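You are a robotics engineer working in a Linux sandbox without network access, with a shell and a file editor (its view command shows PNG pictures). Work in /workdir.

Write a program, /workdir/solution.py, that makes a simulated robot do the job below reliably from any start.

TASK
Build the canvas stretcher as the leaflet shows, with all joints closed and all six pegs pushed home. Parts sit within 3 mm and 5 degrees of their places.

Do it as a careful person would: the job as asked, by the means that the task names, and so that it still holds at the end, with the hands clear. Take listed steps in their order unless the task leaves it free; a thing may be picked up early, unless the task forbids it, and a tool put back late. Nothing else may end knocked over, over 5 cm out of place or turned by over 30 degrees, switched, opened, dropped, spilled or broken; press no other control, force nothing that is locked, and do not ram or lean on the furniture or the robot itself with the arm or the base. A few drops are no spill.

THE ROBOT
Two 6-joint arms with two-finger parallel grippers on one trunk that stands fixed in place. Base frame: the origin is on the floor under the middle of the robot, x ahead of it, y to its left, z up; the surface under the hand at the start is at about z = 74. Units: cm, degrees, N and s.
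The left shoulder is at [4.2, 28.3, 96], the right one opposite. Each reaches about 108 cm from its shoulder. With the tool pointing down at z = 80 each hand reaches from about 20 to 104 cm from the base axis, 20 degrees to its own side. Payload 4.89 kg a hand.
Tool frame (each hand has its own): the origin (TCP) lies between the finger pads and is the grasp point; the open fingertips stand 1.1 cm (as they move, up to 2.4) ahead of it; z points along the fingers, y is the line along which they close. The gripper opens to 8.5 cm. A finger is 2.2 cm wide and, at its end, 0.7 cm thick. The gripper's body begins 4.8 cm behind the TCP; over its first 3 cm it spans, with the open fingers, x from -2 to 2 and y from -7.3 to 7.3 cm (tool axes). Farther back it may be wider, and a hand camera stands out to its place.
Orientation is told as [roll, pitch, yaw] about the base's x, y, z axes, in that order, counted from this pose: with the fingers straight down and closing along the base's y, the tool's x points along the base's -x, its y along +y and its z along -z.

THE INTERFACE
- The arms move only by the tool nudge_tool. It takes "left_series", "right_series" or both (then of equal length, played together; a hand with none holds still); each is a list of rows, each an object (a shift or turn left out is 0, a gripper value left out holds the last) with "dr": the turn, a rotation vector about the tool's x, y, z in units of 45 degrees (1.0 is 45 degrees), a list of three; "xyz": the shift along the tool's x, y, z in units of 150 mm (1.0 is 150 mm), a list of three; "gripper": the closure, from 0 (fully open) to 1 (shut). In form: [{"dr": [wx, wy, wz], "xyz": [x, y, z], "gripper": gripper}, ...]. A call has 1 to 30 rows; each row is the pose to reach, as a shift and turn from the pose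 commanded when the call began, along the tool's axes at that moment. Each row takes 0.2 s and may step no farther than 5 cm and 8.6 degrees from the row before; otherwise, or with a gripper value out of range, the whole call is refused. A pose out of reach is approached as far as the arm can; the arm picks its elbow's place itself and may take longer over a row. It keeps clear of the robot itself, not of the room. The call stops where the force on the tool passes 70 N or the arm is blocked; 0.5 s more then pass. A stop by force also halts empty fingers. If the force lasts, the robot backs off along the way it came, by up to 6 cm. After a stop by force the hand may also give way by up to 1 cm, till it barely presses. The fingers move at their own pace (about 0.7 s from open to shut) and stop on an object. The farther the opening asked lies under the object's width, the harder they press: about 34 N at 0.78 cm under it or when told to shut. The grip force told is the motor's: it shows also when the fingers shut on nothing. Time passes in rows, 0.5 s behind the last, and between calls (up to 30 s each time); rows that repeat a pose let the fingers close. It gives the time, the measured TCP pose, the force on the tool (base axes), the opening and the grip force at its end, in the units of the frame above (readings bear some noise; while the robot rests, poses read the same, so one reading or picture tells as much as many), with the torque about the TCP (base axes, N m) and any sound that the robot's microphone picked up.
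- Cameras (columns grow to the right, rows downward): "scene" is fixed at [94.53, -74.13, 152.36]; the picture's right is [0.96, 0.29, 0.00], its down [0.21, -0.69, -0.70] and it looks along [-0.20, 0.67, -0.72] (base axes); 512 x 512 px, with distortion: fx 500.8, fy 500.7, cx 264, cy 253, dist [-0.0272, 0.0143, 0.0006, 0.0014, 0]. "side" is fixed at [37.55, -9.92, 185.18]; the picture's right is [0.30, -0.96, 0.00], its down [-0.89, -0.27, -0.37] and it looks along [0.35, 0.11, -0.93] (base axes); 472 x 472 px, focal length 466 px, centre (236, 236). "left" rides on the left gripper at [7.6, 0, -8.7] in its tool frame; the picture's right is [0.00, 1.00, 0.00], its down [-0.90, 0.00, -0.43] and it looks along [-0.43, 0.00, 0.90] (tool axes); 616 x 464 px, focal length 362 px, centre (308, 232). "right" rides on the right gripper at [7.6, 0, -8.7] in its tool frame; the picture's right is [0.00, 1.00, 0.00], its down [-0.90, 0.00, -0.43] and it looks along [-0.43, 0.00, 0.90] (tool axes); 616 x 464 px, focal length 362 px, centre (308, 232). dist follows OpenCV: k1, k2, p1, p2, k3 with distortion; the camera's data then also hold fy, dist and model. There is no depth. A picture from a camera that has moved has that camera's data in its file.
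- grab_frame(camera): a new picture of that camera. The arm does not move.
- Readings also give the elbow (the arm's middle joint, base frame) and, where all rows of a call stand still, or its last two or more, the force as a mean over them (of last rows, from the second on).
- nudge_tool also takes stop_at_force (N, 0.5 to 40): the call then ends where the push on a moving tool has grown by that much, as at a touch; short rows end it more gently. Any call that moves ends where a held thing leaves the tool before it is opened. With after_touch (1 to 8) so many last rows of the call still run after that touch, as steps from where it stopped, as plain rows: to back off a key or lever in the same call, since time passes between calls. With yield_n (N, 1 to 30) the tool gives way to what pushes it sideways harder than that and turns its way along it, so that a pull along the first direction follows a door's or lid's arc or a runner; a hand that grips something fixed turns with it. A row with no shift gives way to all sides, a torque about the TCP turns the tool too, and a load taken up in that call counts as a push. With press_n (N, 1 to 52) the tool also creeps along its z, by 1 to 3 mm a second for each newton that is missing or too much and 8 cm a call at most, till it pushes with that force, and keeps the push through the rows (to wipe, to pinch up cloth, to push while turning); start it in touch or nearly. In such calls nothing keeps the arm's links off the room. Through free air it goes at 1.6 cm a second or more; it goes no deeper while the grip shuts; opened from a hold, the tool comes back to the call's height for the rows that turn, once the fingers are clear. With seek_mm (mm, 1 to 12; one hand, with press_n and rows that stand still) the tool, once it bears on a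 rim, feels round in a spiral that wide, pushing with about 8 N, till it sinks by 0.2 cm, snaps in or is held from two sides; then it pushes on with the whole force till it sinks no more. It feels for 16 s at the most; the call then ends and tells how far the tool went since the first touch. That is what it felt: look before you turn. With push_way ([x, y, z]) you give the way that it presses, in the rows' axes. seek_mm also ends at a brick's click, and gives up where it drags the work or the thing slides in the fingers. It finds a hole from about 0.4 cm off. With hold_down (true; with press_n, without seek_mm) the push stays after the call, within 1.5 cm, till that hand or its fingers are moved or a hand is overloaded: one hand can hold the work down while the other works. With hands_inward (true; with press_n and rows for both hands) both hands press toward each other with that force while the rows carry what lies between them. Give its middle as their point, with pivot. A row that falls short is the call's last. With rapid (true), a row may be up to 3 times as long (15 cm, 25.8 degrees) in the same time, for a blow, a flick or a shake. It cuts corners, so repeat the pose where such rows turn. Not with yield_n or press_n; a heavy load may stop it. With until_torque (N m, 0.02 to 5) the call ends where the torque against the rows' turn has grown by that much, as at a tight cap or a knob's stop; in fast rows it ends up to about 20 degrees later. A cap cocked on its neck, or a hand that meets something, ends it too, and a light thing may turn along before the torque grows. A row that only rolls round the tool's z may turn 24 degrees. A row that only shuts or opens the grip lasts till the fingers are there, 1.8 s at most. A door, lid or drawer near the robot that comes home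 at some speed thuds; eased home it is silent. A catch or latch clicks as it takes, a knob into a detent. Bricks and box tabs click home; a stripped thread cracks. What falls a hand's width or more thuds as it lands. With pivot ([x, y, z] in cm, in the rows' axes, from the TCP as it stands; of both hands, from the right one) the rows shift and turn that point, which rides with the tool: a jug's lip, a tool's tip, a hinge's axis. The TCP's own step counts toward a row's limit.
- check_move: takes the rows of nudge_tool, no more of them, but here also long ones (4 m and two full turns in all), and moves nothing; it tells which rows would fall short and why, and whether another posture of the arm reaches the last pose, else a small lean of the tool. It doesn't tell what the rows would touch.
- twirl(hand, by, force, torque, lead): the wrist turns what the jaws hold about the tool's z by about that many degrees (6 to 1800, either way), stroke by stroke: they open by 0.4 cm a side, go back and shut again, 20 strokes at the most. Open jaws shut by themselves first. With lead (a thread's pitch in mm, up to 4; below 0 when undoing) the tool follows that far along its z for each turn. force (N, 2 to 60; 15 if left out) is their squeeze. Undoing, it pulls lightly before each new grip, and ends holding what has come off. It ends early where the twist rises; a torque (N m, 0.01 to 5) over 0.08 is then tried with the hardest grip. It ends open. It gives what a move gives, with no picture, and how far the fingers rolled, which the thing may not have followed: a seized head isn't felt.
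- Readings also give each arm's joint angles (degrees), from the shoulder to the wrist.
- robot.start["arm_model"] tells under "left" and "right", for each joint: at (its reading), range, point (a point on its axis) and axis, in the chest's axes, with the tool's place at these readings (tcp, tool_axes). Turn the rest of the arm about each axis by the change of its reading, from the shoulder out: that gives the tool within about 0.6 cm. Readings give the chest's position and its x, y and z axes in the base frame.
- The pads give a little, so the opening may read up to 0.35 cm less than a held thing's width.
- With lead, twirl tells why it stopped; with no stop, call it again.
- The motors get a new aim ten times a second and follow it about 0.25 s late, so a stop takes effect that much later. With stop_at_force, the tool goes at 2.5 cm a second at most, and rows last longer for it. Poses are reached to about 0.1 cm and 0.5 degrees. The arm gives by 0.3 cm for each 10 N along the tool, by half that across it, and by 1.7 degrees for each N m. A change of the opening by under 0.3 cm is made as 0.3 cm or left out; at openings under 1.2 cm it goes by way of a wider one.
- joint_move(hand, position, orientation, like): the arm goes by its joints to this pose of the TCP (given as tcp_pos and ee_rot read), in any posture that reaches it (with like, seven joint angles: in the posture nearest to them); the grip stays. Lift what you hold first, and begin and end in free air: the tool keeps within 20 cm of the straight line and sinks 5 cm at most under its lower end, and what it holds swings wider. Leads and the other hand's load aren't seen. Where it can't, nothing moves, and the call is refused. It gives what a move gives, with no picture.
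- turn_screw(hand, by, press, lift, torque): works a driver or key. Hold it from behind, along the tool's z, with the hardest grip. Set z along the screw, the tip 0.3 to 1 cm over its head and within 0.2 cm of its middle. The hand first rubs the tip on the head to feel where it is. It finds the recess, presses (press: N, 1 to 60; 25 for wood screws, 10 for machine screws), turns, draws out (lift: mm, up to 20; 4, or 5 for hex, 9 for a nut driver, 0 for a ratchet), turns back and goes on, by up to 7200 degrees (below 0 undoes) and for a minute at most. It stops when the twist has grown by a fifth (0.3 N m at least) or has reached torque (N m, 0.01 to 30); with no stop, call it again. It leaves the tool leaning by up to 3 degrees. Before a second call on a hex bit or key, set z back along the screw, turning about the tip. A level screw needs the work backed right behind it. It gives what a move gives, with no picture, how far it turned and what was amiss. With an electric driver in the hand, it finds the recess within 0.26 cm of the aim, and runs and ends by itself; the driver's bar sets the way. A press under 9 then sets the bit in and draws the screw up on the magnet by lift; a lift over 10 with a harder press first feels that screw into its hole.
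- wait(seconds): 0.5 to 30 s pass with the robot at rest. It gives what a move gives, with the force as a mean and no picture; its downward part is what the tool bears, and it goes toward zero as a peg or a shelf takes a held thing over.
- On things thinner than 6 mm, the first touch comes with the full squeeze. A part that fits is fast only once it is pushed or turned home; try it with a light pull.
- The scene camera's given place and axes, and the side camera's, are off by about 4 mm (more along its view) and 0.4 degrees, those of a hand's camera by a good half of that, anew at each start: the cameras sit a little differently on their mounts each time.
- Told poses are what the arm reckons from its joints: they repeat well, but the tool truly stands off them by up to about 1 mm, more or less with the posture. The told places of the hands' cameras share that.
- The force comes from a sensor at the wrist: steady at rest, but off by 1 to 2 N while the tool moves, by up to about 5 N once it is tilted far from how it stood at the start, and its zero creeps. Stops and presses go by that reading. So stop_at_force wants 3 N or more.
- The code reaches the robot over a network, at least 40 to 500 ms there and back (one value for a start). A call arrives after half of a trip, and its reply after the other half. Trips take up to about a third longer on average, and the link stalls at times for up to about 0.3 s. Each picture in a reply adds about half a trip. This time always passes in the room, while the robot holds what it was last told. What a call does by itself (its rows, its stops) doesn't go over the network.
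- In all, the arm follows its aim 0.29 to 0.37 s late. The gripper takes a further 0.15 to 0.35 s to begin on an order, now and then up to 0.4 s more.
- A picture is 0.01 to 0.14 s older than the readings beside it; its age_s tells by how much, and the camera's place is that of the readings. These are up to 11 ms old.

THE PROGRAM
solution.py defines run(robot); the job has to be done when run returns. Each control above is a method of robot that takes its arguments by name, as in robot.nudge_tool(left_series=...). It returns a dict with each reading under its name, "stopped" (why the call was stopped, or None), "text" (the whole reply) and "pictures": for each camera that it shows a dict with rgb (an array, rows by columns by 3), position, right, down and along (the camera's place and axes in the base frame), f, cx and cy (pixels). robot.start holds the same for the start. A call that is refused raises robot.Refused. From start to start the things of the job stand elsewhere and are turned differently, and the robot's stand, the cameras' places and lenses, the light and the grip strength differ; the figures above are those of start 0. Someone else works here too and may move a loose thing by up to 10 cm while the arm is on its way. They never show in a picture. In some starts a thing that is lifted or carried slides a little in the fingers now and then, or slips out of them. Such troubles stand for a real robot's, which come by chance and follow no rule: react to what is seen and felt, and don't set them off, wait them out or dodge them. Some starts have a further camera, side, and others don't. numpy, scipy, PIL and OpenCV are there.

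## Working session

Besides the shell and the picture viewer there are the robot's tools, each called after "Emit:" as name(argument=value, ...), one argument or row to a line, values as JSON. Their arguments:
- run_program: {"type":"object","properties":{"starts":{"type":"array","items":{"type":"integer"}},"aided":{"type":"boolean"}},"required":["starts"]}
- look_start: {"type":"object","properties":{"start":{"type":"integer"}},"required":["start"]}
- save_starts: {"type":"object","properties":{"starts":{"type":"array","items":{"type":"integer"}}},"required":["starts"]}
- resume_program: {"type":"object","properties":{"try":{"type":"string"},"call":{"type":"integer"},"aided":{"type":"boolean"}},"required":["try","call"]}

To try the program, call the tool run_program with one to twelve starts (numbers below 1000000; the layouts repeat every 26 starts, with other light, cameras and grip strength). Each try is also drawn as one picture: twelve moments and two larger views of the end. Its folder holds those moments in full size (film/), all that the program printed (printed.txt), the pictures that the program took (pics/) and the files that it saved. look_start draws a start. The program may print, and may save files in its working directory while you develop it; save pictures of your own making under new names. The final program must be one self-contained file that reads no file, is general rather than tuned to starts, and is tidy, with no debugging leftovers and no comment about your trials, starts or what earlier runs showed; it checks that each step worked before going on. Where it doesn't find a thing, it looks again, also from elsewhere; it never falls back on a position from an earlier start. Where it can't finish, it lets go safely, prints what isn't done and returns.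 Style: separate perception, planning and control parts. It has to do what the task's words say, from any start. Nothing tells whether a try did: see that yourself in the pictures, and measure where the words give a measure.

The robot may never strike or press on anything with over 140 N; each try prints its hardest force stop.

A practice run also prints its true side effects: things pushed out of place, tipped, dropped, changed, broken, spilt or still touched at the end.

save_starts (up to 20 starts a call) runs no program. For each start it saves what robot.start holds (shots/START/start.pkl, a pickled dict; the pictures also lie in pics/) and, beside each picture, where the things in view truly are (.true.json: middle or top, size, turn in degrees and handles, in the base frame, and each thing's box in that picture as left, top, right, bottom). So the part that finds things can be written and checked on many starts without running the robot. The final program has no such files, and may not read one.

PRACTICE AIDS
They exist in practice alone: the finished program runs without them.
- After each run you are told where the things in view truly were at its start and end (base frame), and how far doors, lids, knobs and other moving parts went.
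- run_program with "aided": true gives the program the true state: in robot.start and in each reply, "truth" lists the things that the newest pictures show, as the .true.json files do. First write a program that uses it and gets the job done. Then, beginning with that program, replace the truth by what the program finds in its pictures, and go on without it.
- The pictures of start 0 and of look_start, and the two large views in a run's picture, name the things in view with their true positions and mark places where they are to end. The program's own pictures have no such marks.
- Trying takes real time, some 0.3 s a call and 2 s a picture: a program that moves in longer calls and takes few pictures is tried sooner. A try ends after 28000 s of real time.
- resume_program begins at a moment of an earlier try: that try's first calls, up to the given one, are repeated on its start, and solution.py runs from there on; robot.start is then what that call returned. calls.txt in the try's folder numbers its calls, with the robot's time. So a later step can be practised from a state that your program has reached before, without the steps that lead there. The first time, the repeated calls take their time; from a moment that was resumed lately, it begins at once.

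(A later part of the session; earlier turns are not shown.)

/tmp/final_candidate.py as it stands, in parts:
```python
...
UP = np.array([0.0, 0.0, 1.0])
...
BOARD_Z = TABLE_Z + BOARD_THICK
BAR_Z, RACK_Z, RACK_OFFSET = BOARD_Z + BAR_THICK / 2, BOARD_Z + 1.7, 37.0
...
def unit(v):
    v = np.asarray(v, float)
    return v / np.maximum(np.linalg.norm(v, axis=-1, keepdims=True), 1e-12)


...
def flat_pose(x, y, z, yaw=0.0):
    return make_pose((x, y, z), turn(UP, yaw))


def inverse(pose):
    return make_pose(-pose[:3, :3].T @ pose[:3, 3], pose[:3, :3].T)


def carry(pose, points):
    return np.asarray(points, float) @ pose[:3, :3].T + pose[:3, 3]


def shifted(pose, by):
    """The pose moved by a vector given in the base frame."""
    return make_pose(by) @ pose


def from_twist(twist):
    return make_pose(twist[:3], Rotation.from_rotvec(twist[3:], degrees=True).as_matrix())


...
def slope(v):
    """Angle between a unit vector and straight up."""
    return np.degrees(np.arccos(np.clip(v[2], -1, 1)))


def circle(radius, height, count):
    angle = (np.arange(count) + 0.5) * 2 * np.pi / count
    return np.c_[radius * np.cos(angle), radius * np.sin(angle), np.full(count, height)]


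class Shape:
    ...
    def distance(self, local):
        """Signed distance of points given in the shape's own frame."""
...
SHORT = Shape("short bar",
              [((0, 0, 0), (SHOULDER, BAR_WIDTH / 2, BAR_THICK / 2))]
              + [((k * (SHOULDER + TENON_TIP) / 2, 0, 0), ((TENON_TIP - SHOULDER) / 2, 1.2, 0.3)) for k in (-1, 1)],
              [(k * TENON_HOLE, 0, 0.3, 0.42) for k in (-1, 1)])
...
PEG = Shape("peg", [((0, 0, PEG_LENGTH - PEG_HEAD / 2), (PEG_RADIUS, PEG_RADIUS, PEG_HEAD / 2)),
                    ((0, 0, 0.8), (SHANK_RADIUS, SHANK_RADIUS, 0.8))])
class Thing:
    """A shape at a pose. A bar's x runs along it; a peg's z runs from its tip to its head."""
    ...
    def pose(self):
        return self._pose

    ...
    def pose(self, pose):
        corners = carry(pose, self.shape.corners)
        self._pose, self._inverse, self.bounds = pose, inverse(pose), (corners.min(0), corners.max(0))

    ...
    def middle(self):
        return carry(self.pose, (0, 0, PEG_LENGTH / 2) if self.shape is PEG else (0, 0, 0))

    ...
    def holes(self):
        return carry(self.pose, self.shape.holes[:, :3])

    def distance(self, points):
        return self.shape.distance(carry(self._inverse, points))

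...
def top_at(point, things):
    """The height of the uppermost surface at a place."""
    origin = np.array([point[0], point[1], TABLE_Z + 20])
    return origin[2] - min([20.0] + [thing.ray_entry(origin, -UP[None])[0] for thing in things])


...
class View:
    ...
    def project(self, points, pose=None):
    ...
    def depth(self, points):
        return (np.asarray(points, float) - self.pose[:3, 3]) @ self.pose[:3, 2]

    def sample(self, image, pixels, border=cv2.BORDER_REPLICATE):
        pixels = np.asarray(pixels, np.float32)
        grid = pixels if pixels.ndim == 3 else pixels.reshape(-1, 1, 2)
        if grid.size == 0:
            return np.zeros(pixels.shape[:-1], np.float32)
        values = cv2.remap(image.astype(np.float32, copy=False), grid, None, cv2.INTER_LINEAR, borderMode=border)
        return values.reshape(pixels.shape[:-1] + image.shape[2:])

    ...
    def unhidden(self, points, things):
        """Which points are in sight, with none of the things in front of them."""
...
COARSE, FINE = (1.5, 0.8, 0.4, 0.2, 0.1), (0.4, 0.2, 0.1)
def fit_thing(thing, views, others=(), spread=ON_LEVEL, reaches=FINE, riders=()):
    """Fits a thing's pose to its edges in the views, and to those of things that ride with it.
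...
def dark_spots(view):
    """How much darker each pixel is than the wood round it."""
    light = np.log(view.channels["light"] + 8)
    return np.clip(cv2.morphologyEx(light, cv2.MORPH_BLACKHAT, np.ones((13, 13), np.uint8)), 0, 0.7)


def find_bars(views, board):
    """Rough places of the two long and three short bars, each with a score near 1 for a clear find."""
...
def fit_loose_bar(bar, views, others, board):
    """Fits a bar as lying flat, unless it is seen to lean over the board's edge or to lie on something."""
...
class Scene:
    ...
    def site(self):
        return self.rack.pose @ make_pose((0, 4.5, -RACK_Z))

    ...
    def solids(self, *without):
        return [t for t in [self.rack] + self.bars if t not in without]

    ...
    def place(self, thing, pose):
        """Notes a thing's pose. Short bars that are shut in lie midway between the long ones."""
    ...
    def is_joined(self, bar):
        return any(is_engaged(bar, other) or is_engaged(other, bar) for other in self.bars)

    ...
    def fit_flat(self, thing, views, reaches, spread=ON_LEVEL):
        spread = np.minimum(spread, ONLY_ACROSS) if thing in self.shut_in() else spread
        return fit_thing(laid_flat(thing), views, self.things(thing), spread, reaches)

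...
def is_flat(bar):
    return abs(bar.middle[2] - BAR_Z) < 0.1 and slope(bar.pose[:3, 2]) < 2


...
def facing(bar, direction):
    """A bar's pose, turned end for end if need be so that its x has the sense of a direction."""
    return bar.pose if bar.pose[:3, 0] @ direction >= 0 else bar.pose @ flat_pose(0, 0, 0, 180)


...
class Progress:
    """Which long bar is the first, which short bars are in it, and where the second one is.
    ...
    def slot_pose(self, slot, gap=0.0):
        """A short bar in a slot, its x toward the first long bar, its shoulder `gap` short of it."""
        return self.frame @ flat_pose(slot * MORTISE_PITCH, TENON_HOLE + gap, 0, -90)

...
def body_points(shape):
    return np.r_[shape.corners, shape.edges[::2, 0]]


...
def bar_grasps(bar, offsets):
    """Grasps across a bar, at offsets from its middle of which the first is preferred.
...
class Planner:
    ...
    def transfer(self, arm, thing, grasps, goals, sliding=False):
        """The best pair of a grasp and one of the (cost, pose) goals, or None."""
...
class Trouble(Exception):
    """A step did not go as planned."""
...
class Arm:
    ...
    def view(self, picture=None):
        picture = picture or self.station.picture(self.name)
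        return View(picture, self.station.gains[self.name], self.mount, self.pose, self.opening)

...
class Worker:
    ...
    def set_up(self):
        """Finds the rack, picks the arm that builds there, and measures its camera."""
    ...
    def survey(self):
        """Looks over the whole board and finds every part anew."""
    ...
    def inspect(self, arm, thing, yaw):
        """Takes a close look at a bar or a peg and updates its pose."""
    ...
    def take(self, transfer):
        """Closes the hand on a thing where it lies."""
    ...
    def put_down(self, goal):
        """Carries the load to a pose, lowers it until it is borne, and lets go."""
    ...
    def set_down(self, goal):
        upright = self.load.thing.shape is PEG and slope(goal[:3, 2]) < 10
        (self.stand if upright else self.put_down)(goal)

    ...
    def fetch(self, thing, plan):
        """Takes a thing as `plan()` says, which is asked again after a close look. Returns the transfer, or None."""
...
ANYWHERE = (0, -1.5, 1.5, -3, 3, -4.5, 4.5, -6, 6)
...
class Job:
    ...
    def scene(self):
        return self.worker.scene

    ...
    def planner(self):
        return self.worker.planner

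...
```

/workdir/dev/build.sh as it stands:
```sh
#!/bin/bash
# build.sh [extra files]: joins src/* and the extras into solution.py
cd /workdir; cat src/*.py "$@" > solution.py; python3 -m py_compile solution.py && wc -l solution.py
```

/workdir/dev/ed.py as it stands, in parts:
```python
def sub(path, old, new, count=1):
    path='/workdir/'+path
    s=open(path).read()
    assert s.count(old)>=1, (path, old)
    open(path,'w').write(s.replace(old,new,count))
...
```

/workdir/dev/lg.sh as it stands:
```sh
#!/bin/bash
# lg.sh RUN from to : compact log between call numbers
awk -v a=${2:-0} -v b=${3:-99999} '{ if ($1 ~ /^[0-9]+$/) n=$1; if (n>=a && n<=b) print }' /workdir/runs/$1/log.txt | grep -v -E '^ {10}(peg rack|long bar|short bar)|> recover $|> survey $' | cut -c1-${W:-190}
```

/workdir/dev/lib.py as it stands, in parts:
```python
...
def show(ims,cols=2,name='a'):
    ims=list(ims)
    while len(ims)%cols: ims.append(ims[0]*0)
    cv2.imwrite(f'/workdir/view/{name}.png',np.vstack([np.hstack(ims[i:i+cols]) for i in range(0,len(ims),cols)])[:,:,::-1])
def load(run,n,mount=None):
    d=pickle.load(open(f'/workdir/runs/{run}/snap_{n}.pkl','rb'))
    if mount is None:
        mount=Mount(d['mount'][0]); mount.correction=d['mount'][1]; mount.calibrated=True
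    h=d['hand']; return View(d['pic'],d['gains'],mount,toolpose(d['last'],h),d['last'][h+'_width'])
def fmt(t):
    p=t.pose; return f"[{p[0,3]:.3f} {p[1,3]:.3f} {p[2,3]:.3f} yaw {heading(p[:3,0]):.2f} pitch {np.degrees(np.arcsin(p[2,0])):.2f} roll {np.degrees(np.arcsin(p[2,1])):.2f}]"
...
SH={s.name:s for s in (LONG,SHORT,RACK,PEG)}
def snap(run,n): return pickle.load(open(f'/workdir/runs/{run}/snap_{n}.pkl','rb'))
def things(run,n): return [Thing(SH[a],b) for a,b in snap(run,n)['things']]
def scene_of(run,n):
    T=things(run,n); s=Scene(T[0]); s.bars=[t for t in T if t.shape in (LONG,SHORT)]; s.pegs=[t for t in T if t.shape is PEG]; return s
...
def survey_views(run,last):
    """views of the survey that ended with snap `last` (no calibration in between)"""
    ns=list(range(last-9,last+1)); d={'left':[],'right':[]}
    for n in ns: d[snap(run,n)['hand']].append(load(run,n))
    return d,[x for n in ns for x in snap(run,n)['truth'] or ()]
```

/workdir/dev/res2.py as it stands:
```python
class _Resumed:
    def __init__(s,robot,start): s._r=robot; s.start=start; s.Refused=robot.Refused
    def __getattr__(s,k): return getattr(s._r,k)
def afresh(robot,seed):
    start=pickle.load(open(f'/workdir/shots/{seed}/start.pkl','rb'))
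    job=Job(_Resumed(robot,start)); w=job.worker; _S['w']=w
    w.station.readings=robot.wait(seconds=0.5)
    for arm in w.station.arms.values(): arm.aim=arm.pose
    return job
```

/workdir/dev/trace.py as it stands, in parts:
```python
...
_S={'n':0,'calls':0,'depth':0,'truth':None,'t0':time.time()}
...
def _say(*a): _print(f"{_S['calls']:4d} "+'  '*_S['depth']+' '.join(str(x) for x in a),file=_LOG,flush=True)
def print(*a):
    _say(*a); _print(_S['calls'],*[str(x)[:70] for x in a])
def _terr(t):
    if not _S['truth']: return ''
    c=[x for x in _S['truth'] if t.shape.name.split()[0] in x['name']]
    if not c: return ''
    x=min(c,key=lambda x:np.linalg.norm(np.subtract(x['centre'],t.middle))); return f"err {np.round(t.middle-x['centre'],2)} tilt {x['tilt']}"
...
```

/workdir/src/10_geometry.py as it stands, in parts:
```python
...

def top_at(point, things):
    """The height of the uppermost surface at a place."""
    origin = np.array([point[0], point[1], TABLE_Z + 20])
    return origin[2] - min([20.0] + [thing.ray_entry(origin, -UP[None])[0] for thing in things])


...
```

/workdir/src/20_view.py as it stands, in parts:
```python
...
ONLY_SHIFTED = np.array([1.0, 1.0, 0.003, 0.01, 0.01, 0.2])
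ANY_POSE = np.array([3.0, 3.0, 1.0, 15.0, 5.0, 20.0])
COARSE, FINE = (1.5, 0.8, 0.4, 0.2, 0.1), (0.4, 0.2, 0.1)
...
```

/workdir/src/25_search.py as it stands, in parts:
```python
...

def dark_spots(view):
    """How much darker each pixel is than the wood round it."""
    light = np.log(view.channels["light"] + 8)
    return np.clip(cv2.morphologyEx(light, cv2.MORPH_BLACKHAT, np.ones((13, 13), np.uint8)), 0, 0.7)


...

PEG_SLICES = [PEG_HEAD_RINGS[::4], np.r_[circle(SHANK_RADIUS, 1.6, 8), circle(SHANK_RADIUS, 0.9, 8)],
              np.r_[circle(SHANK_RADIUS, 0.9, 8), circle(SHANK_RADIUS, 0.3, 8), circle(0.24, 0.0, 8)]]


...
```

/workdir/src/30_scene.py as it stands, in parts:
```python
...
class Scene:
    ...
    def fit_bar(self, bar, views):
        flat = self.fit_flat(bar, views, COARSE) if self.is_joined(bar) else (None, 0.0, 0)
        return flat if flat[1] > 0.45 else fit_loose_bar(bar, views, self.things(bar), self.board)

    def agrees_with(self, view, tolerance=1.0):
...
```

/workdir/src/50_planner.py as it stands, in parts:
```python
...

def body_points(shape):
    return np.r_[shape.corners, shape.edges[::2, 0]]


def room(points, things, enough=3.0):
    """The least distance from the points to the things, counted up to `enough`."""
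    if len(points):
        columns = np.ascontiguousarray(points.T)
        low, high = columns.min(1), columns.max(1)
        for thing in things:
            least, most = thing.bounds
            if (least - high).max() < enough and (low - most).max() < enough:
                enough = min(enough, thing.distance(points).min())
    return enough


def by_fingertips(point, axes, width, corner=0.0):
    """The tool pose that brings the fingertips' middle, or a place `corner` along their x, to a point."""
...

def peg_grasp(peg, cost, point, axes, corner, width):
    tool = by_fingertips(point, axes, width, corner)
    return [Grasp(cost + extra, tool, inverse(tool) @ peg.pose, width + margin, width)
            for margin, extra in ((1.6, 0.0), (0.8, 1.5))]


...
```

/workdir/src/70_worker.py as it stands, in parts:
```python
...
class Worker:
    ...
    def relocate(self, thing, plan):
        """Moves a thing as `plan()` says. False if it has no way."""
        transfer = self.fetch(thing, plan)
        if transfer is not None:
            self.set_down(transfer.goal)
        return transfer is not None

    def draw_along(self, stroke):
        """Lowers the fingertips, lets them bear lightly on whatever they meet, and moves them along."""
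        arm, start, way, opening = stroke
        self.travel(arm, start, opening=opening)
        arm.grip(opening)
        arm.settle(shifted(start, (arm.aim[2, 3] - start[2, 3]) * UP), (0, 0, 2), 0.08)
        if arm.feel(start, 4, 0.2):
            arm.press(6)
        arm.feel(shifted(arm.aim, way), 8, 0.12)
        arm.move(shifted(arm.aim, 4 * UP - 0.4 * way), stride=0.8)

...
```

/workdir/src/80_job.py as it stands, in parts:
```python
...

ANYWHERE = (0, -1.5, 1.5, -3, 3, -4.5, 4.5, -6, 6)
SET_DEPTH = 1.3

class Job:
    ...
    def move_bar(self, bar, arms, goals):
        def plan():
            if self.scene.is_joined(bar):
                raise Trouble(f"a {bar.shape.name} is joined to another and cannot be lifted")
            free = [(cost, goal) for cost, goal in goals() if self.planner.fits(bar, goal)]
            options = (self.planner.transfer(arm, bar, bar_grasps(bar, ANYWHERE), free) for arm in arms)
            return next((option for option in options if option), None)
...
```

```bash
cd /workdir; cat runs/043_start5012/log.txt | cut -c1-200; cat > /tmp/a.py <<'E'
from lib import *
run='043_start5012'
N=len(glob.glob(f'/workdir/runs/{run}/snap_*.pkl')); print(N,[snap(run,n)['hand'][0] for n in range(1,N+1)])
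d={'left':[],'right':[]}
for n in range(10,20): d[snap(run,n)['hand']].append(load(run,n))
sc=scene_of(run,N); every=d['left']+d['right']
found=find_bars(every,sc.board); sc.bars=[b for _,b in found]
for s,b in found:
    near=[v for v in d['right'] if 0<v.depth(b.middle)<50]
    if not near: continue
    print(round(s,2),b.shape.name,fmt(b),sc.is_joined(b))
    f=sc.fit_flat(b,near,COARSE); print('   flat',fmt(f[0]),f[1:])
    f=fit_loose_bar(b,near,sc.things(b),sc.board); print('   loose',fmt(f[0]),f[1:])
E
PYTHONPATH=dev:$PYTHONPATH python /tmp/a.py
```

```text
   0 > set_up 
  19   < calibrate #9 right True [-0.067 -0.211  0.108 -0.127  0.209 -0.108] [78.99 -37.98 76.60 yaw 0.13]
  19 > survey 
  58   < calibrate #27 left True [-0.026  0.101 -0.235  0.217 -0.024 -0.036] [78.76 38.73 75.80 yaw 89.06]
  58 < survey #27 
          peg rack[79.00 -38.00 76.60 yaw 0.15]
          long bar[78.97 12.42 75.80 yaw 135.28]
          long bar[79.01 -31.74 75.80 yaw 0.33]
          short bar[78.79 38.74 75.80 yaw 89.05]
          short bar[92.16 -21.26 75.80 yaw 90.71]
          short bar[79.03 -22.36 75.80 yaw 90.71]
          [ 89.5 -43.4  76.3]/0 [ 93.5 -38.5  76.3]/0 [ 68.5 -43.4  76.3]/0 [ 68.6 -38.6  76.3]/0 [ 64.6 -43.5  76.3]/0 [ 81.1 -44.6  76.3]/0
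27 ['r', 'r', 'r', 'r', 'r', 'r', 'r', 'r', 'r', 'l', 'l', 'l', 'r', 'r', 'r', 'r', 'r', 'r', 'r', 'l', 'l', 'l', 'l', 'l', 'l', 'l', 'l']
1.21 long bar [79.165 12.398 75.800 yaw 135.15 pitch 0.00 roll 0.00] False
   flat [78.972 12.421 75.802 yaw 135.28 pitch -0.00 roll -0.00] (np.float64(0.9929411764705882), 422)
   loose [78.972 12.421 75.802 yaw 135.28 pitch -0.00 roll -0.00] (np.float64(0.9929411764705882), 422)
1.09 long bar [78.984 -31.702 75.800 yaw 0.15 pitch 0.00 roll 0.00] True
   flat [79.005 -31.739 75.801 yaw 0.33 pitch 0.00 roll -0.00] (np.float64(0.851508120649652), 367)
   loose [79.005 -31.739 75.801 yaw 0.33 pitch 0.00 roll -0.00] (np.float64(0.851508120649652), 367)
1.11 short bar [78.795 38.497 75.800 yaw 90.15 pitch 0.00 roll 0.00] False
   flat [78.623 38.753 75.800 yaw 89.13 pitch 0.00 roll -0.00] (np.float64(1.0), 101)
   loose [78.623 38.753 75.800 yaw 89.13 pitch 0.00 roll -0.00] (np.float64(1.0), 101)
0.98 short bar [91.855 -21.168 75.800 yaw 90.15 pitch 0.00 roll 0.00] True
   flat [92.155 -21.265 75.800 yaw 90.71 pitch 0.00 roll -0.00] (np.float64(0.9326923076923077), 194)
   loose [92.155 -21.265 75.800 yaw 90.71 pitch 0.00 roll -0.00] (np.float64(0.9326923076923077), 194)
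0.94 short bar [78.958 -22.402 75.800 yaw 90.15 pitch 0.00 roll 0.00] True
   flat [79.027 -22.360 75.800 yaw 90.71 pitch -0.00 roll -0.00] (np.float64(0.8157894736842105), 310)
   loose [79.027 -22.360 75.800 yaw 90.71 pitch -0.00 roll -0.00] (np.float64(0.8157894736842105), 310)
```

```bash
cd /workdir; cat >> /tmp/a.py <<'E'
print()
for s,b in found:
    near=[v for v in d['right'] if 0<v.depth(b.middle)<50]
    if not near: continue
    f=sc.fit_flat(b,near,COARSE); sc.place(b,f[0].pose)
for b in sc.bars:
    near=[v for v in d['right'] if 0<v.depth(b.middle)<50]
    if not sc.is_joined(b): continue
    print(b.shape.name,fmt(b))
    for tw in [(0,0,0,0,0,0),(0,0,.7,0,4,0),(0,0,.7,0,-4,0)]:
        f=fit_thing(Thing(b.shape,b.pose@from_twist(np.array(tw))),near,sc.things(b),(1,1,1,0.01,5,5),FINE); print('   ',fmt(f[0]),f[1:])
E
PYTHONPATH=dev:$PYTHONPATH python /tmp/a.py | tail -13; ls runs | tail -50 | tr '\n' ' '; du -sh runs; df -h /workdir | tail -1; nproc
```

```text
long bar [79.005 -31.739 75.801 yaw 0.33 pitch 0.00 roll -0.00]
    [79.003 -31.730 75.823 yaw 0.34 pitch 0.02 roll -0.00] (np.float64(0.8491879350348028), 366)
    [78.985 -31.678 76.119 yaw 0.13 pitch -1.31 roll -0.01] (np.float64(0.4780600461893764), 207)
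    [79.033 -31.636 76.409 yaw 0.71 pitch 2.49 roll -0.02] (np.float64(0.4032258064516129), 175)
short bar [92.155 -21.265 75.800 yaw 90.71 pitch 0.00 roll -0.00]
    [92.222 -21.253 75.653 yaw 91.21 pitch 1.12 roll -0.00] (np.float64(0.9323671497584541), 193)
    [91.998 -21.274 76.190 yaw 90.01 pitch -1.93 roll -0.04] (np.float64(0.7803030303030303), 206)
    [92.181 -21.319 75.746 yaw 91.75 pitch 2.26 roll -0.06] (np.float64(0.7772277227722773), 157)
short bar [79.027 -22.360 75.800 yaw 90.71 pitch -0.00 roll -0.00]
    [79.022 -22.338 76.800 yaw 90.71 pitch -6.37 roll 0.00] (np.float64(0.9931818181818182), 437)
    [79.022 -22.338 76.801 yaw 90.71 pitch -6.38 roll 0.00] (np.float64(0.9931818181818182), 437)
    [79.022 -22.338 76.801 yaw 90.71 pitch -6.36 roll 0.00] (np.float64(0.9931818181818182), 437)
032_start110 032_start111 032_start112 032_start117 032_start121 033_start122 033_start124 033_start126 033_start127 033_start128 033_start129 035_start126 036_start134 036_start138 036_start140 036_start141 036_start142 036_start145 036_start149 036_start151 037_start156 037_start157 037_start158 037_start159 037_start161 037_start162 037_start163 037_start165 037_start166 038_start5000 038_start5001 038_start5002 038_start5003 038_start5004 038_start5005 038_start5006 038_start5007 038_start5008 039_start5009 039_start5010 039_start5011 039_start5012 039_start5013 039_start5014 039_start5015 039_start5016 039_start5017 040_start5012 041_start5012 043_start5012 11G	runs
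/dev/vda        252G   12G   70G  15% /
2
```

```bash
cd /workdir; cat > /tmp/b.py <<'E'
from lib import *
import re,os
RAISED=(1.0,1.0,1.0,0.01,5.0,5.0)
runs=sorted(os.path.basename(p) for p in glob.glob('/workdir/runs/03[2367]_*'))[int(sys.argv[1])::2]
for run in runs:
    if not os.path.exists(f'/workdir/runs/{run}/log.txt'): continue
    L=open(f'/workdir/runs/{run}/log.txt').read().split('\n')
    for i,l in enumerate(L):
        m=re.search(r'< survey #(\d+)',l)
        if not m or int(m[1])<30: continue
        N=int(m[1])
        try: sc=scene_of(run,N)
        except Exception as e: continue
        k=0
        for ll in L[i+1:i+7]:
            mm=re.match(r' +(peg rack|long bar|short bar)\[(\S+) (\S+) (\S+) yaw ([-\d.]+)',ll)
            t=Thing(SH[mm[1]],flat_pose(*map(float,mm.groups()[1:])))
            if k==0: sc.rack=t; sc.bars=[]
            else: sc.bars.append(t)
            k+=1
        if not any(sc.is_joined(b) for b in sc.bars): continue
        if os.path.exists(f'/workdir/runs/{run}/snap_{N+1}.pkl'): pass
        d,_=survey_views(run,N); arm=max(d,key=lambda a:len(d[a]))
        for b in sc.bars:
            if not sc.is_joined(b): continue
            near=[v for v in d[arm] if 0<v.depth(b.middle)<50]
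            if not near: continue
            f=sc.fit_flat(b,near,FINE); r=fit_thing(f[0],near,sc.things(b),RAISED,FINE)
            print(run,N,b.shape.name[:4],f'{f[1]:.2f} {f[2]} -> {r[1]:.2f} {r[2]} dz {r[0].middle[2]-BAR_Z:.2f} pitch {np.degrees(np.arcsin(r[0].pose[2,0])):.1f}',flush=True)
E
(PYTHONPATH=dev:$PYTHONPATH timeout 550 python /tmp/b.py 0 > /tmp/b0.txt 2>&1 & PYTHONPATH=dev:$PYTHONPATH timeout 550 python /tmp/b.py 1 > /tmp/b1.txt 2>&1; wait); cat /tmp/b0.txt /tmp/b1.txt | wc -l; tail -3 /tmp/b0.txt; cat /tmp/b0.txt /tmp/b1.txt | awk '{print $10, $0}' | sort -gr | head -15; echo;  cat /tmp/b0.txt /tmp/b1.txt | awk '{print $8/($5+1), $0}' | sort -gr | head -15
```

```text
162
037_start166 159 shor 0.98 283 -> 0.98 283 dz 0.14 pitch 0.1
037_start166 159 shor 0.90 107 -> 0.90 107 dz -0.69 pitch -0.1
037_start166 159 shor 0.95 121 -> 0.93 118 dz -0.84 pitch 0.1
1.25 036_start134 143 shor 1.00 60 -> 0.96 54 dz 1.25 pitch -1.4
0.96 033_start128 105 shor 0.97 279 -> 0.99 273 dz 0.96 pitch -0.6
0.91 033_start126 115 shor 0.96 277 -> 1.00 277 dz 0.91 pitch 0.2
0.86 037_start161 109 shor 0.92 262 -> 0.99 273 dz 0.86 pitch -0.2
0.81 037_start159 164 shor 0.93 268 -> 0.99 275 dz 0.81 pitch -0.3
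0.81 036_start141 131 shor 1.00 126 -> 0.92 162 dz 0.81 pitch 0.4
0.75 033_start122 115 shor 1.00 288 -> 1.00 278 dz 0.75 pitch -0.4
0.74 037_start157 125 shor 1.00 124 -> 1.00 158 dz 0.74 pitch -0.2
0.73 037_start165 161 shor 1.00 289 -> 1.00 280 dz 0.73 pitch -0.5
0.67 033_start127 120 shor 1.00 129 -> 0.99 157 dz 0.67 pitch 0.3
0.64 033_start124 121 shor 1.00 290 -> 1.00 280 dz 0.64 pitch -0.5
0.62 036_start138 120 shor 0.92 112 -> 0.88 131 dz 0.62 pitch -1.5
0.59 037_start163 119 shor 1.00 290 -> 1.00 280 dz 0.59 pitch -0.6
0.59 037_start156 128 shor 1.00 288 -> 1.00 280 dz 0.59 pitch 0.0
0.55 036_start151 153 shor 1.00 60 -> 1.00 58 dz 0.55 pitch -0.4

1.88 036_start142 130 shor 0.53 74 -> 0.98 141 dz -1.54 pitch 0.1
1.27559 036_start141 131 shor 1.00 126 -> 0.92 162 dz 0.81 pitch 0.4
1.264 037_start157 125 shor 1.00 124 -> 1.00 158 dz 0.74 pitch -0.2
1.23353 036_start142 153 long 0.64 166 -> 0.92 206 dz -0.28 pitch -0.1
1.20769 033_start127 120 shor 1.00 129 -> 0.99 157 dz 0.67 pitch 0.3
1.17003 036_start142 90 long 0.79 346 -> 0.94 406 dz -0.18 pitch -0.0
1.1641 036_start142 130 long 0.74 194 -> 0.95 227 dz -0.23 pitch -0.1
1.16209 037_start159 117 long 0.83 363 -> 0.96 423 dz -0.16 pitch 0.1
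1.16038 036_start142 153 shor 0.75 105 -> 0.88 123 dz -1.05 pitch 0.2
1.15929 036_start138 120 shor 0.92 112 -> 0.88 131 dz 0.62 pitch -1.5
1.15068 036_start142 90 shor 0.75 145 -> 0.88 168 dz -0.59 pitch 2.9
1.15 037_start158 117 shor 0.83 99 -> 0.96 115 dz -1.12 pitch 0.1
1.13934 037_start161 109 shor 1.00 121 -> 0.99 139 dz 0.51 pitch 0.8
1.1383 037_start158 117 shor 0.74 93 -> 0.86 107 dz -0.74 pitch -0.3
1.13415 036_start142 130 shor 0.72 81 -> 0.82 93 dz -0.76 pitch 0.6
```

```bash
cd /workdir; cat > /tmp/c.py <<'E'
from lib import *
import os,json
out=[]
for run in sorted(os.path.basename(p) for p in glob.glob('/workdir/runs/03[2367]_*')):
    for n in range(1,len(glob.glob(f'/workdir/runs/{run}/snap_*.pkl'))+1):
        d=snap(run,n); w=d['last'][d['hand']+'_width']
        if 3<w<3.7: out.append((run,n))
json.dump(out,open('/tmp/held.json','w')); print(len(out))
ims=[]
for run,n in out[::len(out)//12][:12]:
    v=load(run,n); im=np.clip(v.rgb,0,255).astype(np.uint8); im2=im.copy(); im2[~v.wood]=im2[~v.wood]//3+np.array([0,0,120],np.uint8); im2[v.open==0]//=3
    ims.append(cv2.resize(im2,None,fx=.6,fy=.6))
show(ims,4)
E
PYTHONPATH=dev:$PYTHONPATH python /tmp/c.py
```

```text
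348
```

View /workdir/view/a.png

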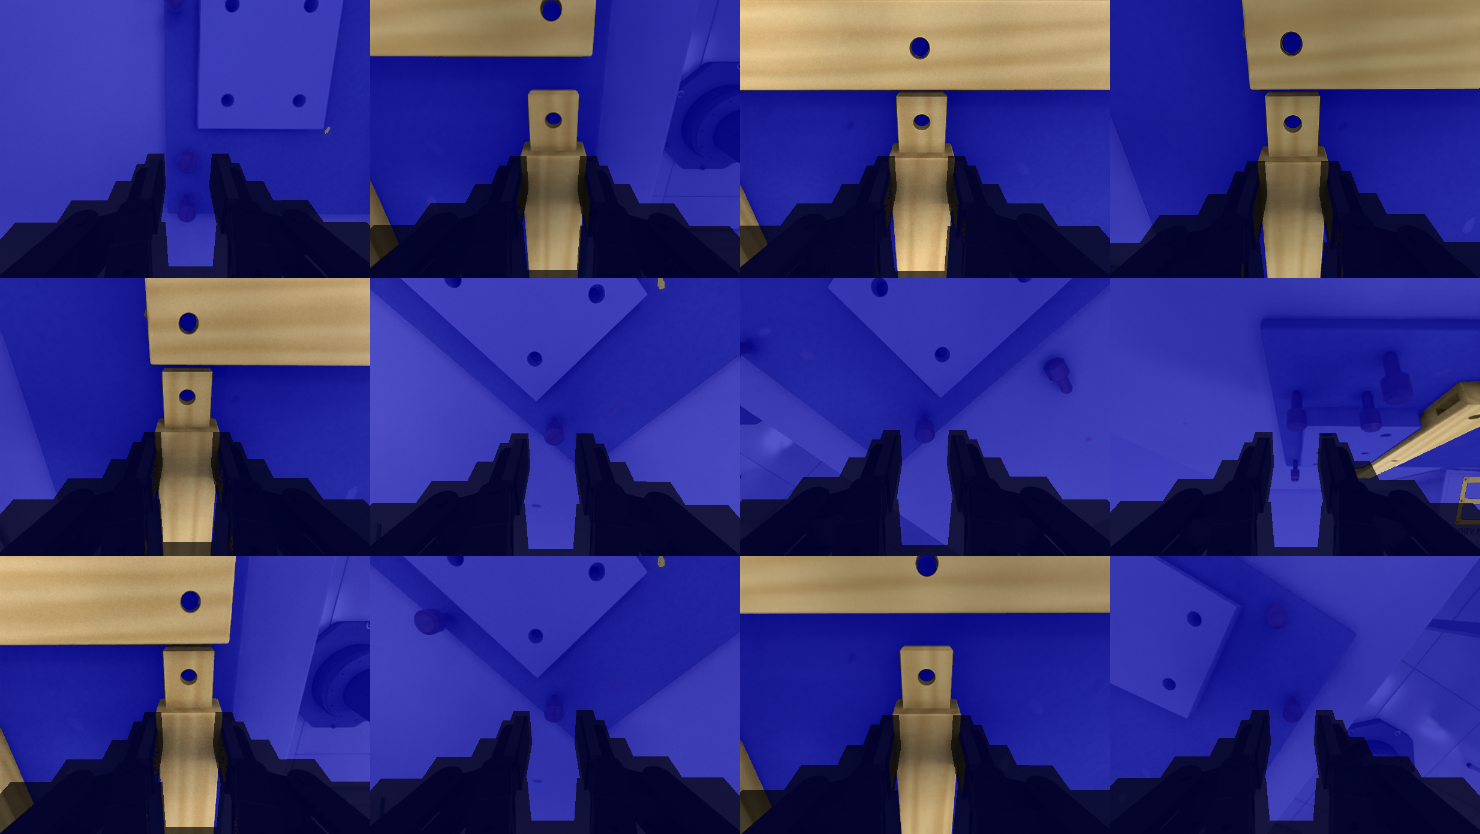

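```bash
cd /workdir/dev; cat ed.py; cat > /tmp/e.py <<'E'
from ed import *
sub(S,'''def dark_spots(view):
    """How much darker each pixel is than the wood round it."""
    light = np.log(view.channels["light"] + 8)
    return np.clip(cv2.morphologyEx(light, cv2.MORPH_BLACKHAT, np.ones((13, 13), np.uint8)), 0, 0.7)
''','''def dark_spots(view, size=13):
    """How much darker each pixel is than the wood round it, for spots up to a size in pixels."""
    light = np.log(view.channels["light"] + 8)
    return np.clip(cv2.morphologyEx(light, cv2.MORPH_BLACKHAT, np.ones((size, size), np.uint8)), 0, 0.7)


def hole_contrasts(view, bar):
    """How dark it is in a close view at each of a bar's holes that the camera should look into."""
    steep = unit(view.pose[:3, 3] - bar.holes) @ bar.pose[:3, 2] > 0.74
    contrasts = []
    for hole in bar.holes[steep & view.unhidden(bar.holes, [bar])]:
        dark = cv2.blur(dark_spots(view, int(1.3 * view.focal[0] / view.depth(hole))), (7, 7))
        contrasts.append(view.sample(dark, view.project(hole + circle(0.3, 0.0, 12))).max())
    return contrasts
''')
sub(S,'''

PEG_SLICES =''','''

def fit_propped_bar(flat, views, others):
    """A better fit than a flat one, if there is any, with one end of the bar resting on another."""
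    fit = fit_thing(flat[0], views, others, PROPPED, FINE)
    lowest = carry(fit[0].pose, fit[0].shape.corners)[:, 2].min()
    propped = slope(fit[0].pose[:3, 2]) > 2.5 and abs(lowest - BOARD_Z) < 0.5
    return fit if propped and fit[1] > flat[1] + 0.05 and fit[2] > flat[2] else flat


PEG_SLICES =''')
sub(V,'''ANY_POSE = np.array(''','''PROPPED = np.array([1.0, 1.0, 1.0, 0.01, 5.0, 5.0])
ANY_POSE = np.array(''')
sub(C,'''        flat = self.fit_flat(bar, views, COARSE) if self.is_joined(bar) else (None, 0.0, 0)
        return flat if flat[1] > 0.45 else fit_loose_bar(bar, views, self.things(bar), self.board)
''','''        """Fits a bar, joined or loose. One that reaches into another's outline may be lying on it."""
        others = self.things(bar)
        fit = self.fit_flat(bar, views, COARSE) if self.is_joined(bar) else (None, 0.0, 0)
        fit = fit if fit[1] > 0.45 else fit_loose_bar(bar, views, others, self.board)
        overlaps = room(carry(fit[0].pose, body_points(bar.shape)), self.solids(bar)) < -0.2
        return fit_propped_bar(fit, views, others) if overlaps and is_flat(fit[0]) else fit
''')
body='''def body_points(shape):
    return np.r_[shape.corners, shape.edges[::2, 0]]


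def room(points, things, enough=3.0):
    """The least distance from the points to the things, counted up to `enough`."""
    if len(points):
        columns = np.ascontiguousarray(points.T)
        low, high = columns.min(1), columns.max(1)
        for thing in things:
            least, most = thing.bounds
            if (least - high).max() < enough and (low - most).max() < enough:
                enough = min(enough, thing.distance(points).min())
    return enough


'''
sub(P,body,'')
sub(G,'def top_at(',body+'def top_at(')
sub(P,'''def peg_grasp(peg,''','''def carrying_grasps(bar):
    """Grasps for lifting a bar, best where the hand's camera has a hole in view to check the hold by."""
    for grasp in bar_grasps(bar, (0, -2.2, 2.2, -3.5, 3.5, -4.8, 4.8, -6, 6)):
        ahead = carry(grasp.held, bar.shape.holes[:, :3])[:, 0]
        yield grasp._replace(cost=grasp.cost + 3.0 * np.all((ahead < -0.5) | (ahead > 8.2)))


def peg_grasp(peg,''')
sub(J,'ANYWHERE = (0, -1.5, 1.5, -3, 3, -4.5, 4.5, -6, 6)\n','')
sub(J,'bar_grasps(bar, ANYWHERE)','carrying_grasps(bar)')
sub(W,'''        transfer = self.fetch(thing, plan)
        if transfer is not None:
            self.set_down(transfer.goal)
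        return transfer is not None
''','''        transfer = self.fetch(thing, plan)
        if transfer is None:
            return False
        if thing.shape is not PEG:
            self.check_hold()
        self.set_down(transfer.goal)
        return True

    def check_hold(self):
        """Makes sure by its holes that a gripped bar lies in the hand as planned, and not farther along."""
        arm, bar, _, _ = self.load
        contrasts = hole_contrasts(arm.view(), Thing(bar.shape, arm.pose @ self.held))
        if min(contrasts, default=1.0) < 0.2 - 0.1 * self.planner.variety:
            raise Trouble(f"a {bar.shape.name} does not lie in the hand as planned")
''')
E
PYTHONPATH=.:$PYTHONPATH python /tmp/e.py; cd ..; cat >> dev/trace.py <<'E'
_hc=hole_contrasts
def hole_contrasts(view,bar):
    r=_hc(view,bar); _say('holes',f"#{_S['n']}",bar.shape.name,np.round(r,2),'at',carry(inverse(view.tool),bar.holes)[:,0].round(1),_terr(bar)); return r
_fpb=fit_propped_bar
def fit_propped_bar(flat,views,others):
    r=_fpb(flat,views,others)
    if r is not flat: _say('PROPPED',f"#{_S['n']}",fmt(flat[0]),flat[1:],fmt(r[0]),r[1:],_terr(r[0]))
    return r
E
cat > /tmp/x1.py <<'E'
def run(robot):
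    job=afresh(robot,5012); w=job.worker
    w.set_up(); w.survey()
    for slot,gap in ((0,0.1),(0,1.2),(0,2.2),(-1,0.2),(-1,1.8),(-1,-0.9),(0,0.5)):
        st=Progress(w.scene)
        mine=min((b for b in w.scene.bars if b.shape is SHORT and not (b.middle[0]>90)),key=lambda b:b.middle[1])
        _say('=== SCENARIO',slot,gap,fmt(mine),_terr(mine))
        tr=[x for x in robot.grab_frame(camera='scene')['truth'] if 'short' in x['name']]
        x=min(tr,key=lambda x:np.linalg.norm(np.subtract(x['centre'],mine.middle))); _say(x)
        if is_flat(mine):
            pitch=np.degrees(np.arcsin((x['centre'][2]-BAR_Z)/8.6))
            p=facing(mine,-st.frame[:3,1]); mine.pose=shifted(p@from_twist(np.array([0,0,0,0,-pitch,0])),(x['centre'][2]-BAR_Z)*UP)
        mine.pose=facing(mine,-st.frame[:3,1])
        lift=(1.85/(17.2+gap) if gap<0 else 1.25/(17.2+gap))
        s=slot*job.outward*(1 if st.frame[:3,0]@w.scene.site[:3,0]>0 else -1)
        goal=shifted(st.slot_pose(s,gap)@from_twist(np.array([0,0,0,0,-np.degrees(lift),0])),(8.6*lift+0.05)*UP)
        t=w.planner.transfer(w.builder,mine,carrying_grasps(mine),[(0,goal)])
        w.take(t)
        try: w.check_hold()
        except Trouble as e: _say(e)
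        w.put_down(goal); w.survey()
        b=min(w.scene.bars,key=lambda b:np.linalg.norm(b.middle-goal[:3,3])); _say('RESULT',fmt(b),_terr(b))
        try: w.inspect(w.builder,b,90)
        except Trouble as e: _say(e)
E
dev/build.sh dev/trace.py dev/res2.py /tmp/x1.py
```

```text
def sub(path, old, new, count=1):
    path='/workdir/'+path
    s=open(path).read()
    assert s.count(old)>=1, (path, old)
    open(path,'w').write(s.replace(old,new,count))
G,V,S,C,K,P,A,W,J,T=('src/10_geometry.py','src/20_view.py','src/25_search.py','src/30_scene.py','src/40_kinematics.py','src/50_planner.py','src/60_arm.py','src/70_worker.py','src/80_job.py','dev/trace.py')
2588 solution.py
```

Emit:
resume_program(
  try="039_start5012",
  call=336,
  aided=true,
)

```text
start 5012: the program ran to its end; ended at 1336 s after 369 calls; force stops 0; side effects: none; picture: runs/044_start5012/film.png
truly, at the start (base frame, cm): long stretcher bar middle [79.0, -25.0, 75.8], turned -90.0 degrees; short stretcher bar middle [63.4, 15.2, 75.8], turned 93.0 degrees; short stretcher bar middle [78.7, 38.7, 75.8], turned 89.0 degrees; short stretcher bar middle [93.5, 33.2, 75.8], turned -37.0 degrees; stretcher peg middle [68.9, -18.1, 76.3], turned -123.0 degrees; stretcher peg middle [78.1, -30.2, 76.3], turned -64.0 degrees; stretcher peg middle [68.3, -14.2, 76.3], turned 130.0 degrees; stretcher peg middle [81.1, -44.4, 76.3], turned 72.0 degrees; stretcher peg middle [69.3, -32.3, 76.3], turned 21.0 degrees; stretcher peg middle [94.4, -33.2, 76.3], turned -108.0 degrees; long stretcher bar middle [86.9, -2.2, 75.8], turned -163.0 degrees; stretcher work board middle [79.0, -1.0, 75.3], turned -90.0 degrees
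truly, at the end (base frame, cm): long stretcher bar middle [79.0, -31.8, 75.8], turned -90.0 degrees; short stretcher bar middle [92.2, -21.3, 75.8], turned 91.0 degrees; short stretcher bar middle [78.7, 38.7, 75.8], turned 89.0 degrees; short stretcher bar middle [78.9, -20.9, 76.4], turned -90.0 degrees; stretcher peg middle [68.7, -38.4, 76.3], turned -152.0 degrees; stretcher peg middle [68.5, -43.3, 76.3], turned -79.0 degrees; stretcher peg middle [89.4, -43.3, 76.3], turned 131.0 degrees; stretcher peg middle [81.1, -44.4, 76.3], turned 72.0 degrees; stretcher peg middle [64.7, -43.3, 76.3], turned 22.0 degrees; stretcher peg middle [93.4, -38.3, 76.3], turned -108.0 degrees; long stretcher bar middle [79.0, 12.4, 75.8], turned -135.0 degrees; stretcher work board middle [79.0, -1.0, 75.3], turned -90.0 degrees; stretcher leaflet middle [111.5, -3.5, 87.3], turned -102.0 degrees
```

```bash
cd /workdir; W=230 dev/lg.sh 044_start5012 | grep -v '^ *\[' 
```

```text
   0 > set_up 
  19   < calibrate #9 right True [-0.085 -0.155  0.103  0.017  0.222  0.026] [78.99 -38.00 76.60 yaw 0.02]
  58   < calibrate #27 left True [-0.034  0.092 -0.231  0.241 -0.02  -0.115] [79.09 12.39 75.80 yaw 135.31]
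  58   PROPPED #27 [79.01 -22.35 75.80 yaw 90.69] (np.float64(0.8921052631578947), 339) [79.01 -22.33 76.75 yaw 90.71 p -6.5 r 0.0] (np.float64(0.9931818181818182), 437) err [0.01 0.07 0.05] tilt 6
  58 < survey #27 
  58 === SCENARIO 0 0.1 [79.01 -22.33 76.75 yaw 90.71 p -6.5 r 0.0] err [0.01 0.07 0.05] tilt 6
  58 {'name': 'short stretcher bar', 'centre': [79.0, -22.4, 76.7], 'size': [23.5, 3.4, 1.8], 'yaw': -89.0, 'tilt': 6, 'foot_top_z': [74.5, 78.9]}
  66 < take #27 right w 3.4 open 5.4 cost 2.2 at [ 79.02 -24.29  78.65] yaw -269 lean 6 F [-0.4  0.8  0.4]
  67 holes #28 short bar [0.7] at [-12.5   8.1] err [-0.    0.11  0.04] tilt 6
  72 < put_down #28 [78.95 -21.30 76.47 yaw -89.79 p 4.1 r -0.0]
  95   PROPPED #38 [78.96 -21.38 75.80 yaw 90.14] (np.float64(0.94), 376) [78.96 -21.39 76.37 yaw 90.16 p -3.9 r 0.0] (np.float64(1.0), 450) err [-0.04  0.01 -0.03] tilt 4
  95 < survey #38 
  95 RESULT [78.96 -21.39 76.37 yaw 90.16 p -3.9 r 0.0] err [-0.04  0.01 -0.03] tilt 4
  99 < inspect #40 right short bar [78.97 -21.41 76.38 yaw 90.13 p -3.8 r 0.6] err [-0.03 -0.01 -0.02] tilt 4
  99 === SCENARIO 0 1.2 [78.97 -21.41 76.38 yaw 90.13 p -3.8 r 0.6] err [-0.03 -0.01 -0.02] tilt 4
  99 {'name': 'short stretcher bar', 'centre': [79.0, -21.4, 76.4], 'size': [23.5, 3.4, 1.8], 'yaw': -90.0, 'tilt': 4, 'foot_top_z': [74.7, 78.1]}
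 110 < take #40 right w 3.4 open 5.4 cost 2.1 at [ 78.96 -19.12  77.89] yaw -90 lean 4 F [-0.4  0.8 -0.1]
 111 holes #41 short bar [0.7] at [  8.1 -12.5] err [-0.05 -0.03 -0.04] tilt 4
 120 < put_down #41 [78.94 -20.20 76.43 yaw -89.75 p 3.9 r -0.0]
 143 < survey #51 
 143 RESULT [78.90 -20.16 75.80 yaw 90.06] err [ 0.    0.04 -0.5 ] tilt 4
 145 PROPPED #52 [78.91 -20.28 75.80 yaw 89.82] (np.float64(0.7553191489361702), 71) [78.94 -20.19 76.38 yaw 90.07 p -3.9 r 0.0] (np.float64(1.0), 106) err [0.04 0.01 0.08] tilt 4
 147 PROPPED #53 [78.98 -20.20 75.80 yaw 90.48] (np.float64(0.6326530612244898), 93) [78.94 -20.17 76.28 yaw 90.09 p -3.4 r -0.0] (np.float64(1.0), 157) err [ 0.04  0.03 -0.02] tilt 4
 147 < inspect #53 right short bar [78.94 -20.17 76.28 yaw 90.09 p -3.4 r -0.0] err [ 0.04  0.03 -0.02] tilt 4
 147 === SCENARIO 0 2.2 [78.94 -20.17 76.28 yaw 90.09 p -3.4 r -0.0] err [ 0.04  0.03 -0.02] tilt 4
 147 {'name': 'short stretcher bar', 'centre': [78.9, -20.2, 76.3], 'size': [23.5, 3.4, 1.8], 'yaw': -90.0, 'tilt': 4, 'foot_top_z': [74.7, 78.0]}
 151 < take #53 right w 3.4 open 5.4 cost 2.1 at [ 78.95 -17.92  77.84] yaw -90 lean 3 F [0.1 0.5 0.3]
 152 holes #54 short bar [0.7] at [  8.1 -12.5] err [-0.04 -0.02 -0.01] tilt 4
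 161 < put_down #54 [78.94 -19.24 76.40 yaw -89.81 p 3.7 r 0.0]
 184   PROPPED #64 [78.96 -19.17 75.80 yaw 90.01] (np.float64(0.8966942148760331), 434) [78.96 -19.18 76.32 yaw 90.00 p -3.5 r -0.0] (np.float64(1.0), 472) err [-0.04  0.02  0.02] tilt 3
 184 < survey #64 
 184 RESULT [78.96 -19.18 76.32 yaw 90.00 p -3.5 r -0.0] err [-0.04  0.02  0.02] tilt 3
 188 < inspect #66 right short bar [78.94 -19.19 76.30 yaw 90.00 p -3.2 r 0.4] err [-0.06  0.01 -0.  ] tilt 3
 188 === SCENARIO -1 0.2 [78.94 -19.19 76.30 yaw 90.00 p -3.2 r 0.4] err [-0.06  0.01 -0.  ] tilt 3
 188 {'name': 'short stretcher bar', 'centre': [79.0, -19.2, 76.3], 'size': [23.5, 3.4, 1.8], 'yaw': -90.0, 'tilt': 3, 'foot_top_z': [74.7, 77.9]}
 200 < take #66 right w 3.4 open 5.4 cost 2.1 at [ 79.   -16.97  77.86] yaw -90 lean 3 F [ 0.1  0.5 -0.5]
 201 holes #67 short bar [0.7] at [  8.1 -12.5] err [-0.01 -0.06  0.01] tilt 3
 206 < put_down #67 [65.67 -21.25 76.47 yaw -89.80 p 4.1 r -0.0]
 229 < survey #77 
 229 RESULT [65.46 -21.16 75.80 yaw 88.70] err [-0.24  0.04 -0.6 ] tilt 4
 231 PROPPED #78 [65.72 -21.26 75.80 yaw 90.24] (np.float64(0.6666666666666666), 60) [65.73 -21.18 76.40 yaw 90.29 p -3.9 r 0.0] (np.float64(1.0), 102) err [0.03 0.02 0.  ] tilt 4
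 233 PROPPED #79 [65.78 -21.21 75.80 yaw 90.78] (np.float64(0.6428571428571429), 90) [65.72 -21.18 76.29 yaw 90.33 p -3.5 r -0.0] (np.float64(1.0), 151) err [ 0.02  0.02 -0.11] tilt 4
 233 < inspect #79 right short bar [65.72 -21.18 76.29 yaw 90.33 p -3.5 r -0.0] err [ 0.02  0.02 -0.11] tilt 4
 233 === SCENARIO -1 1.8 [65.72 -21.18 76.29 yaw 90.33 p -3.5 r -0.0] err [ 0.02  0.02 -0.11] tilt 4
 233 {'name': 'short stretcher bar', 'centre': [65.7, -21.2, 76.4], 'size': [23.5, 3.4, 1.8], 'yaw': -90.0, 'tilt': 4, 'foot_top_z': [74.7, 78.1]}
 239 < take #79 right w 3.4 open 5.4 cost 2.1 at [ 65.66 -18.84  77.85] yaw -90 lean 3 F [-0.6  0.6  0.4]
 240 holes #80 short bar [0.7] at [  8.1 -12.5] err [-0.04  0.07 -0.1 ] tilt 4
 248 < put_down #80 [65.66 -19.66 76.41 yaw -89.76 p 3.8 r -0.0]
 271 < survey #90 
 271 RESULT [65.49 -19.73 75.80 yaw 89.15] err [-0.21 -0.03 -0.5 ] tilt 4
 273 PROPPED #91 [65.75 -19.75 75.80 yaw 90.72] (np.float64(0.6666666666666666), 68) [65.74 -19.73 76.39 yaw 90.67 p -3.7 r -0.0] (np.float64(1.0), 108) err [ 0.04 -0.03  0.09] tilt 4
 275 PROPPED #92 [65.78 -19.74 75.80 yaw 91.02] (np.float64(0.6024844720496895), 97) [65.74 -19.72 76.28 yaw 90.70 p -3.2 r -0.0] (np.float64(1.0), 160) err [ 0.04 -0.02 -0.02] tilt 4
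 275 < inspect #92 right short bar [65.74 -19.72 76.28 yaw 90.70 p -3.2 r -0.0] err [ 0.04 -0.02 -0.02] tilt 4
 275 === SCENARIO -1 -0.9 [65.74 -19.72 76.28 yaw 90.70 p -3.2 r -0.0] err [ 0.04 -0.02 -0.02] tilt 4
 275 {'name': 'short stretcher bar', 'centre': [65.7, -19.7, 76.3], 'size': [23.5, 3.4, 1.8], 'yaw': -89.0, 'tilt': 4, 'foot_top_z': [74.7, 78.0]}
 283 < take #92 right w 3.4 open 5.4 cost 2.1 at [ 65.78 -17.4   77.86] yaw -89 lean 3 F [ 0.3  0.3 -0.7]
 284 holes #93 short bar [0.7] at [  8.1 -12.5] err [0.   0.01 0.01] tilt 4
 289 < put_down #93 [65.65 -22.37 76.83 yaw -89.84 p 6.5 r -0.0]
 312 < survey #103 
 312 RESULT [65.13 -22.49 75.80 yaw 87.12] err [-0.47  0.01 -0.9 ] tilt 6
 316 < inspect #105 right short bar [65.59 -22.48 76.78 yaw 89.98 p -6.3 r -0.9] err [-0.01  0.02  0.08] tilt 6
 316 === SCENARIO 0 0.5 [65.59 -22.48 76.78 yaw 89.98 p -6.3 r -0.9] err [-0.01  0.02  0.08] tilt 6
 316 {'name': 'short stretcher bar', 'centre': [65.6, -22.5, 76.7], 'size': [23.5, 3.4, 1.8], 'yaw': -90.0, 'tilt': 6, 'foot_top_z': [74.5, 79.0]}
 324 < take #105 right w 3.4 open 5.4 cost 2.1 at [ 65.5  -20.13  78.24] yaw -90 lean 7 F [ 0.4  0.5 -1.1]
 325 holes #106 short bar [0.7] at [  8.1 -12.5] err [ 0.02 -0.01  0.02] tilt 6
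 334 < put_down #106 [78.92 -20.91 76.46 yaw -89.77 p 4.0 r 0.0]
 357 < survey #116 
 357 RESULT [78.93 -20.85 75.80 yaw 90.42] err [ 0.03  0.05 -0.6 ] tilt 4
 359 PROPPED #117 [78.93 -20.95 75.80 yaw 90.32] (np.float64(0.6739130434782609), 62) [78.94 -20.87 76.40 yaw 90.40 p -3.9 r 0.0] (np.float64(1.0), 104) err [0.04 0.03 0.  ] tilt 4
 361 PROPPED #118 [78.98 -20.88 75.80 yaw 90.81] (np.float64(0.6293706293706294), 90) [78.93 -20.86 76.34 yaw 90.42 p -3.6 r -0.0] (np.float64(1.0), 154) err [ 0.03  0.04 -0.06] tilt 4
 361 < inspect #118 right short bar [78.93 -20.86 76.34 yaw 90.42 p -3.6 r -0.0] err [ 0.03  0.04 -0.06] tilt 4
```

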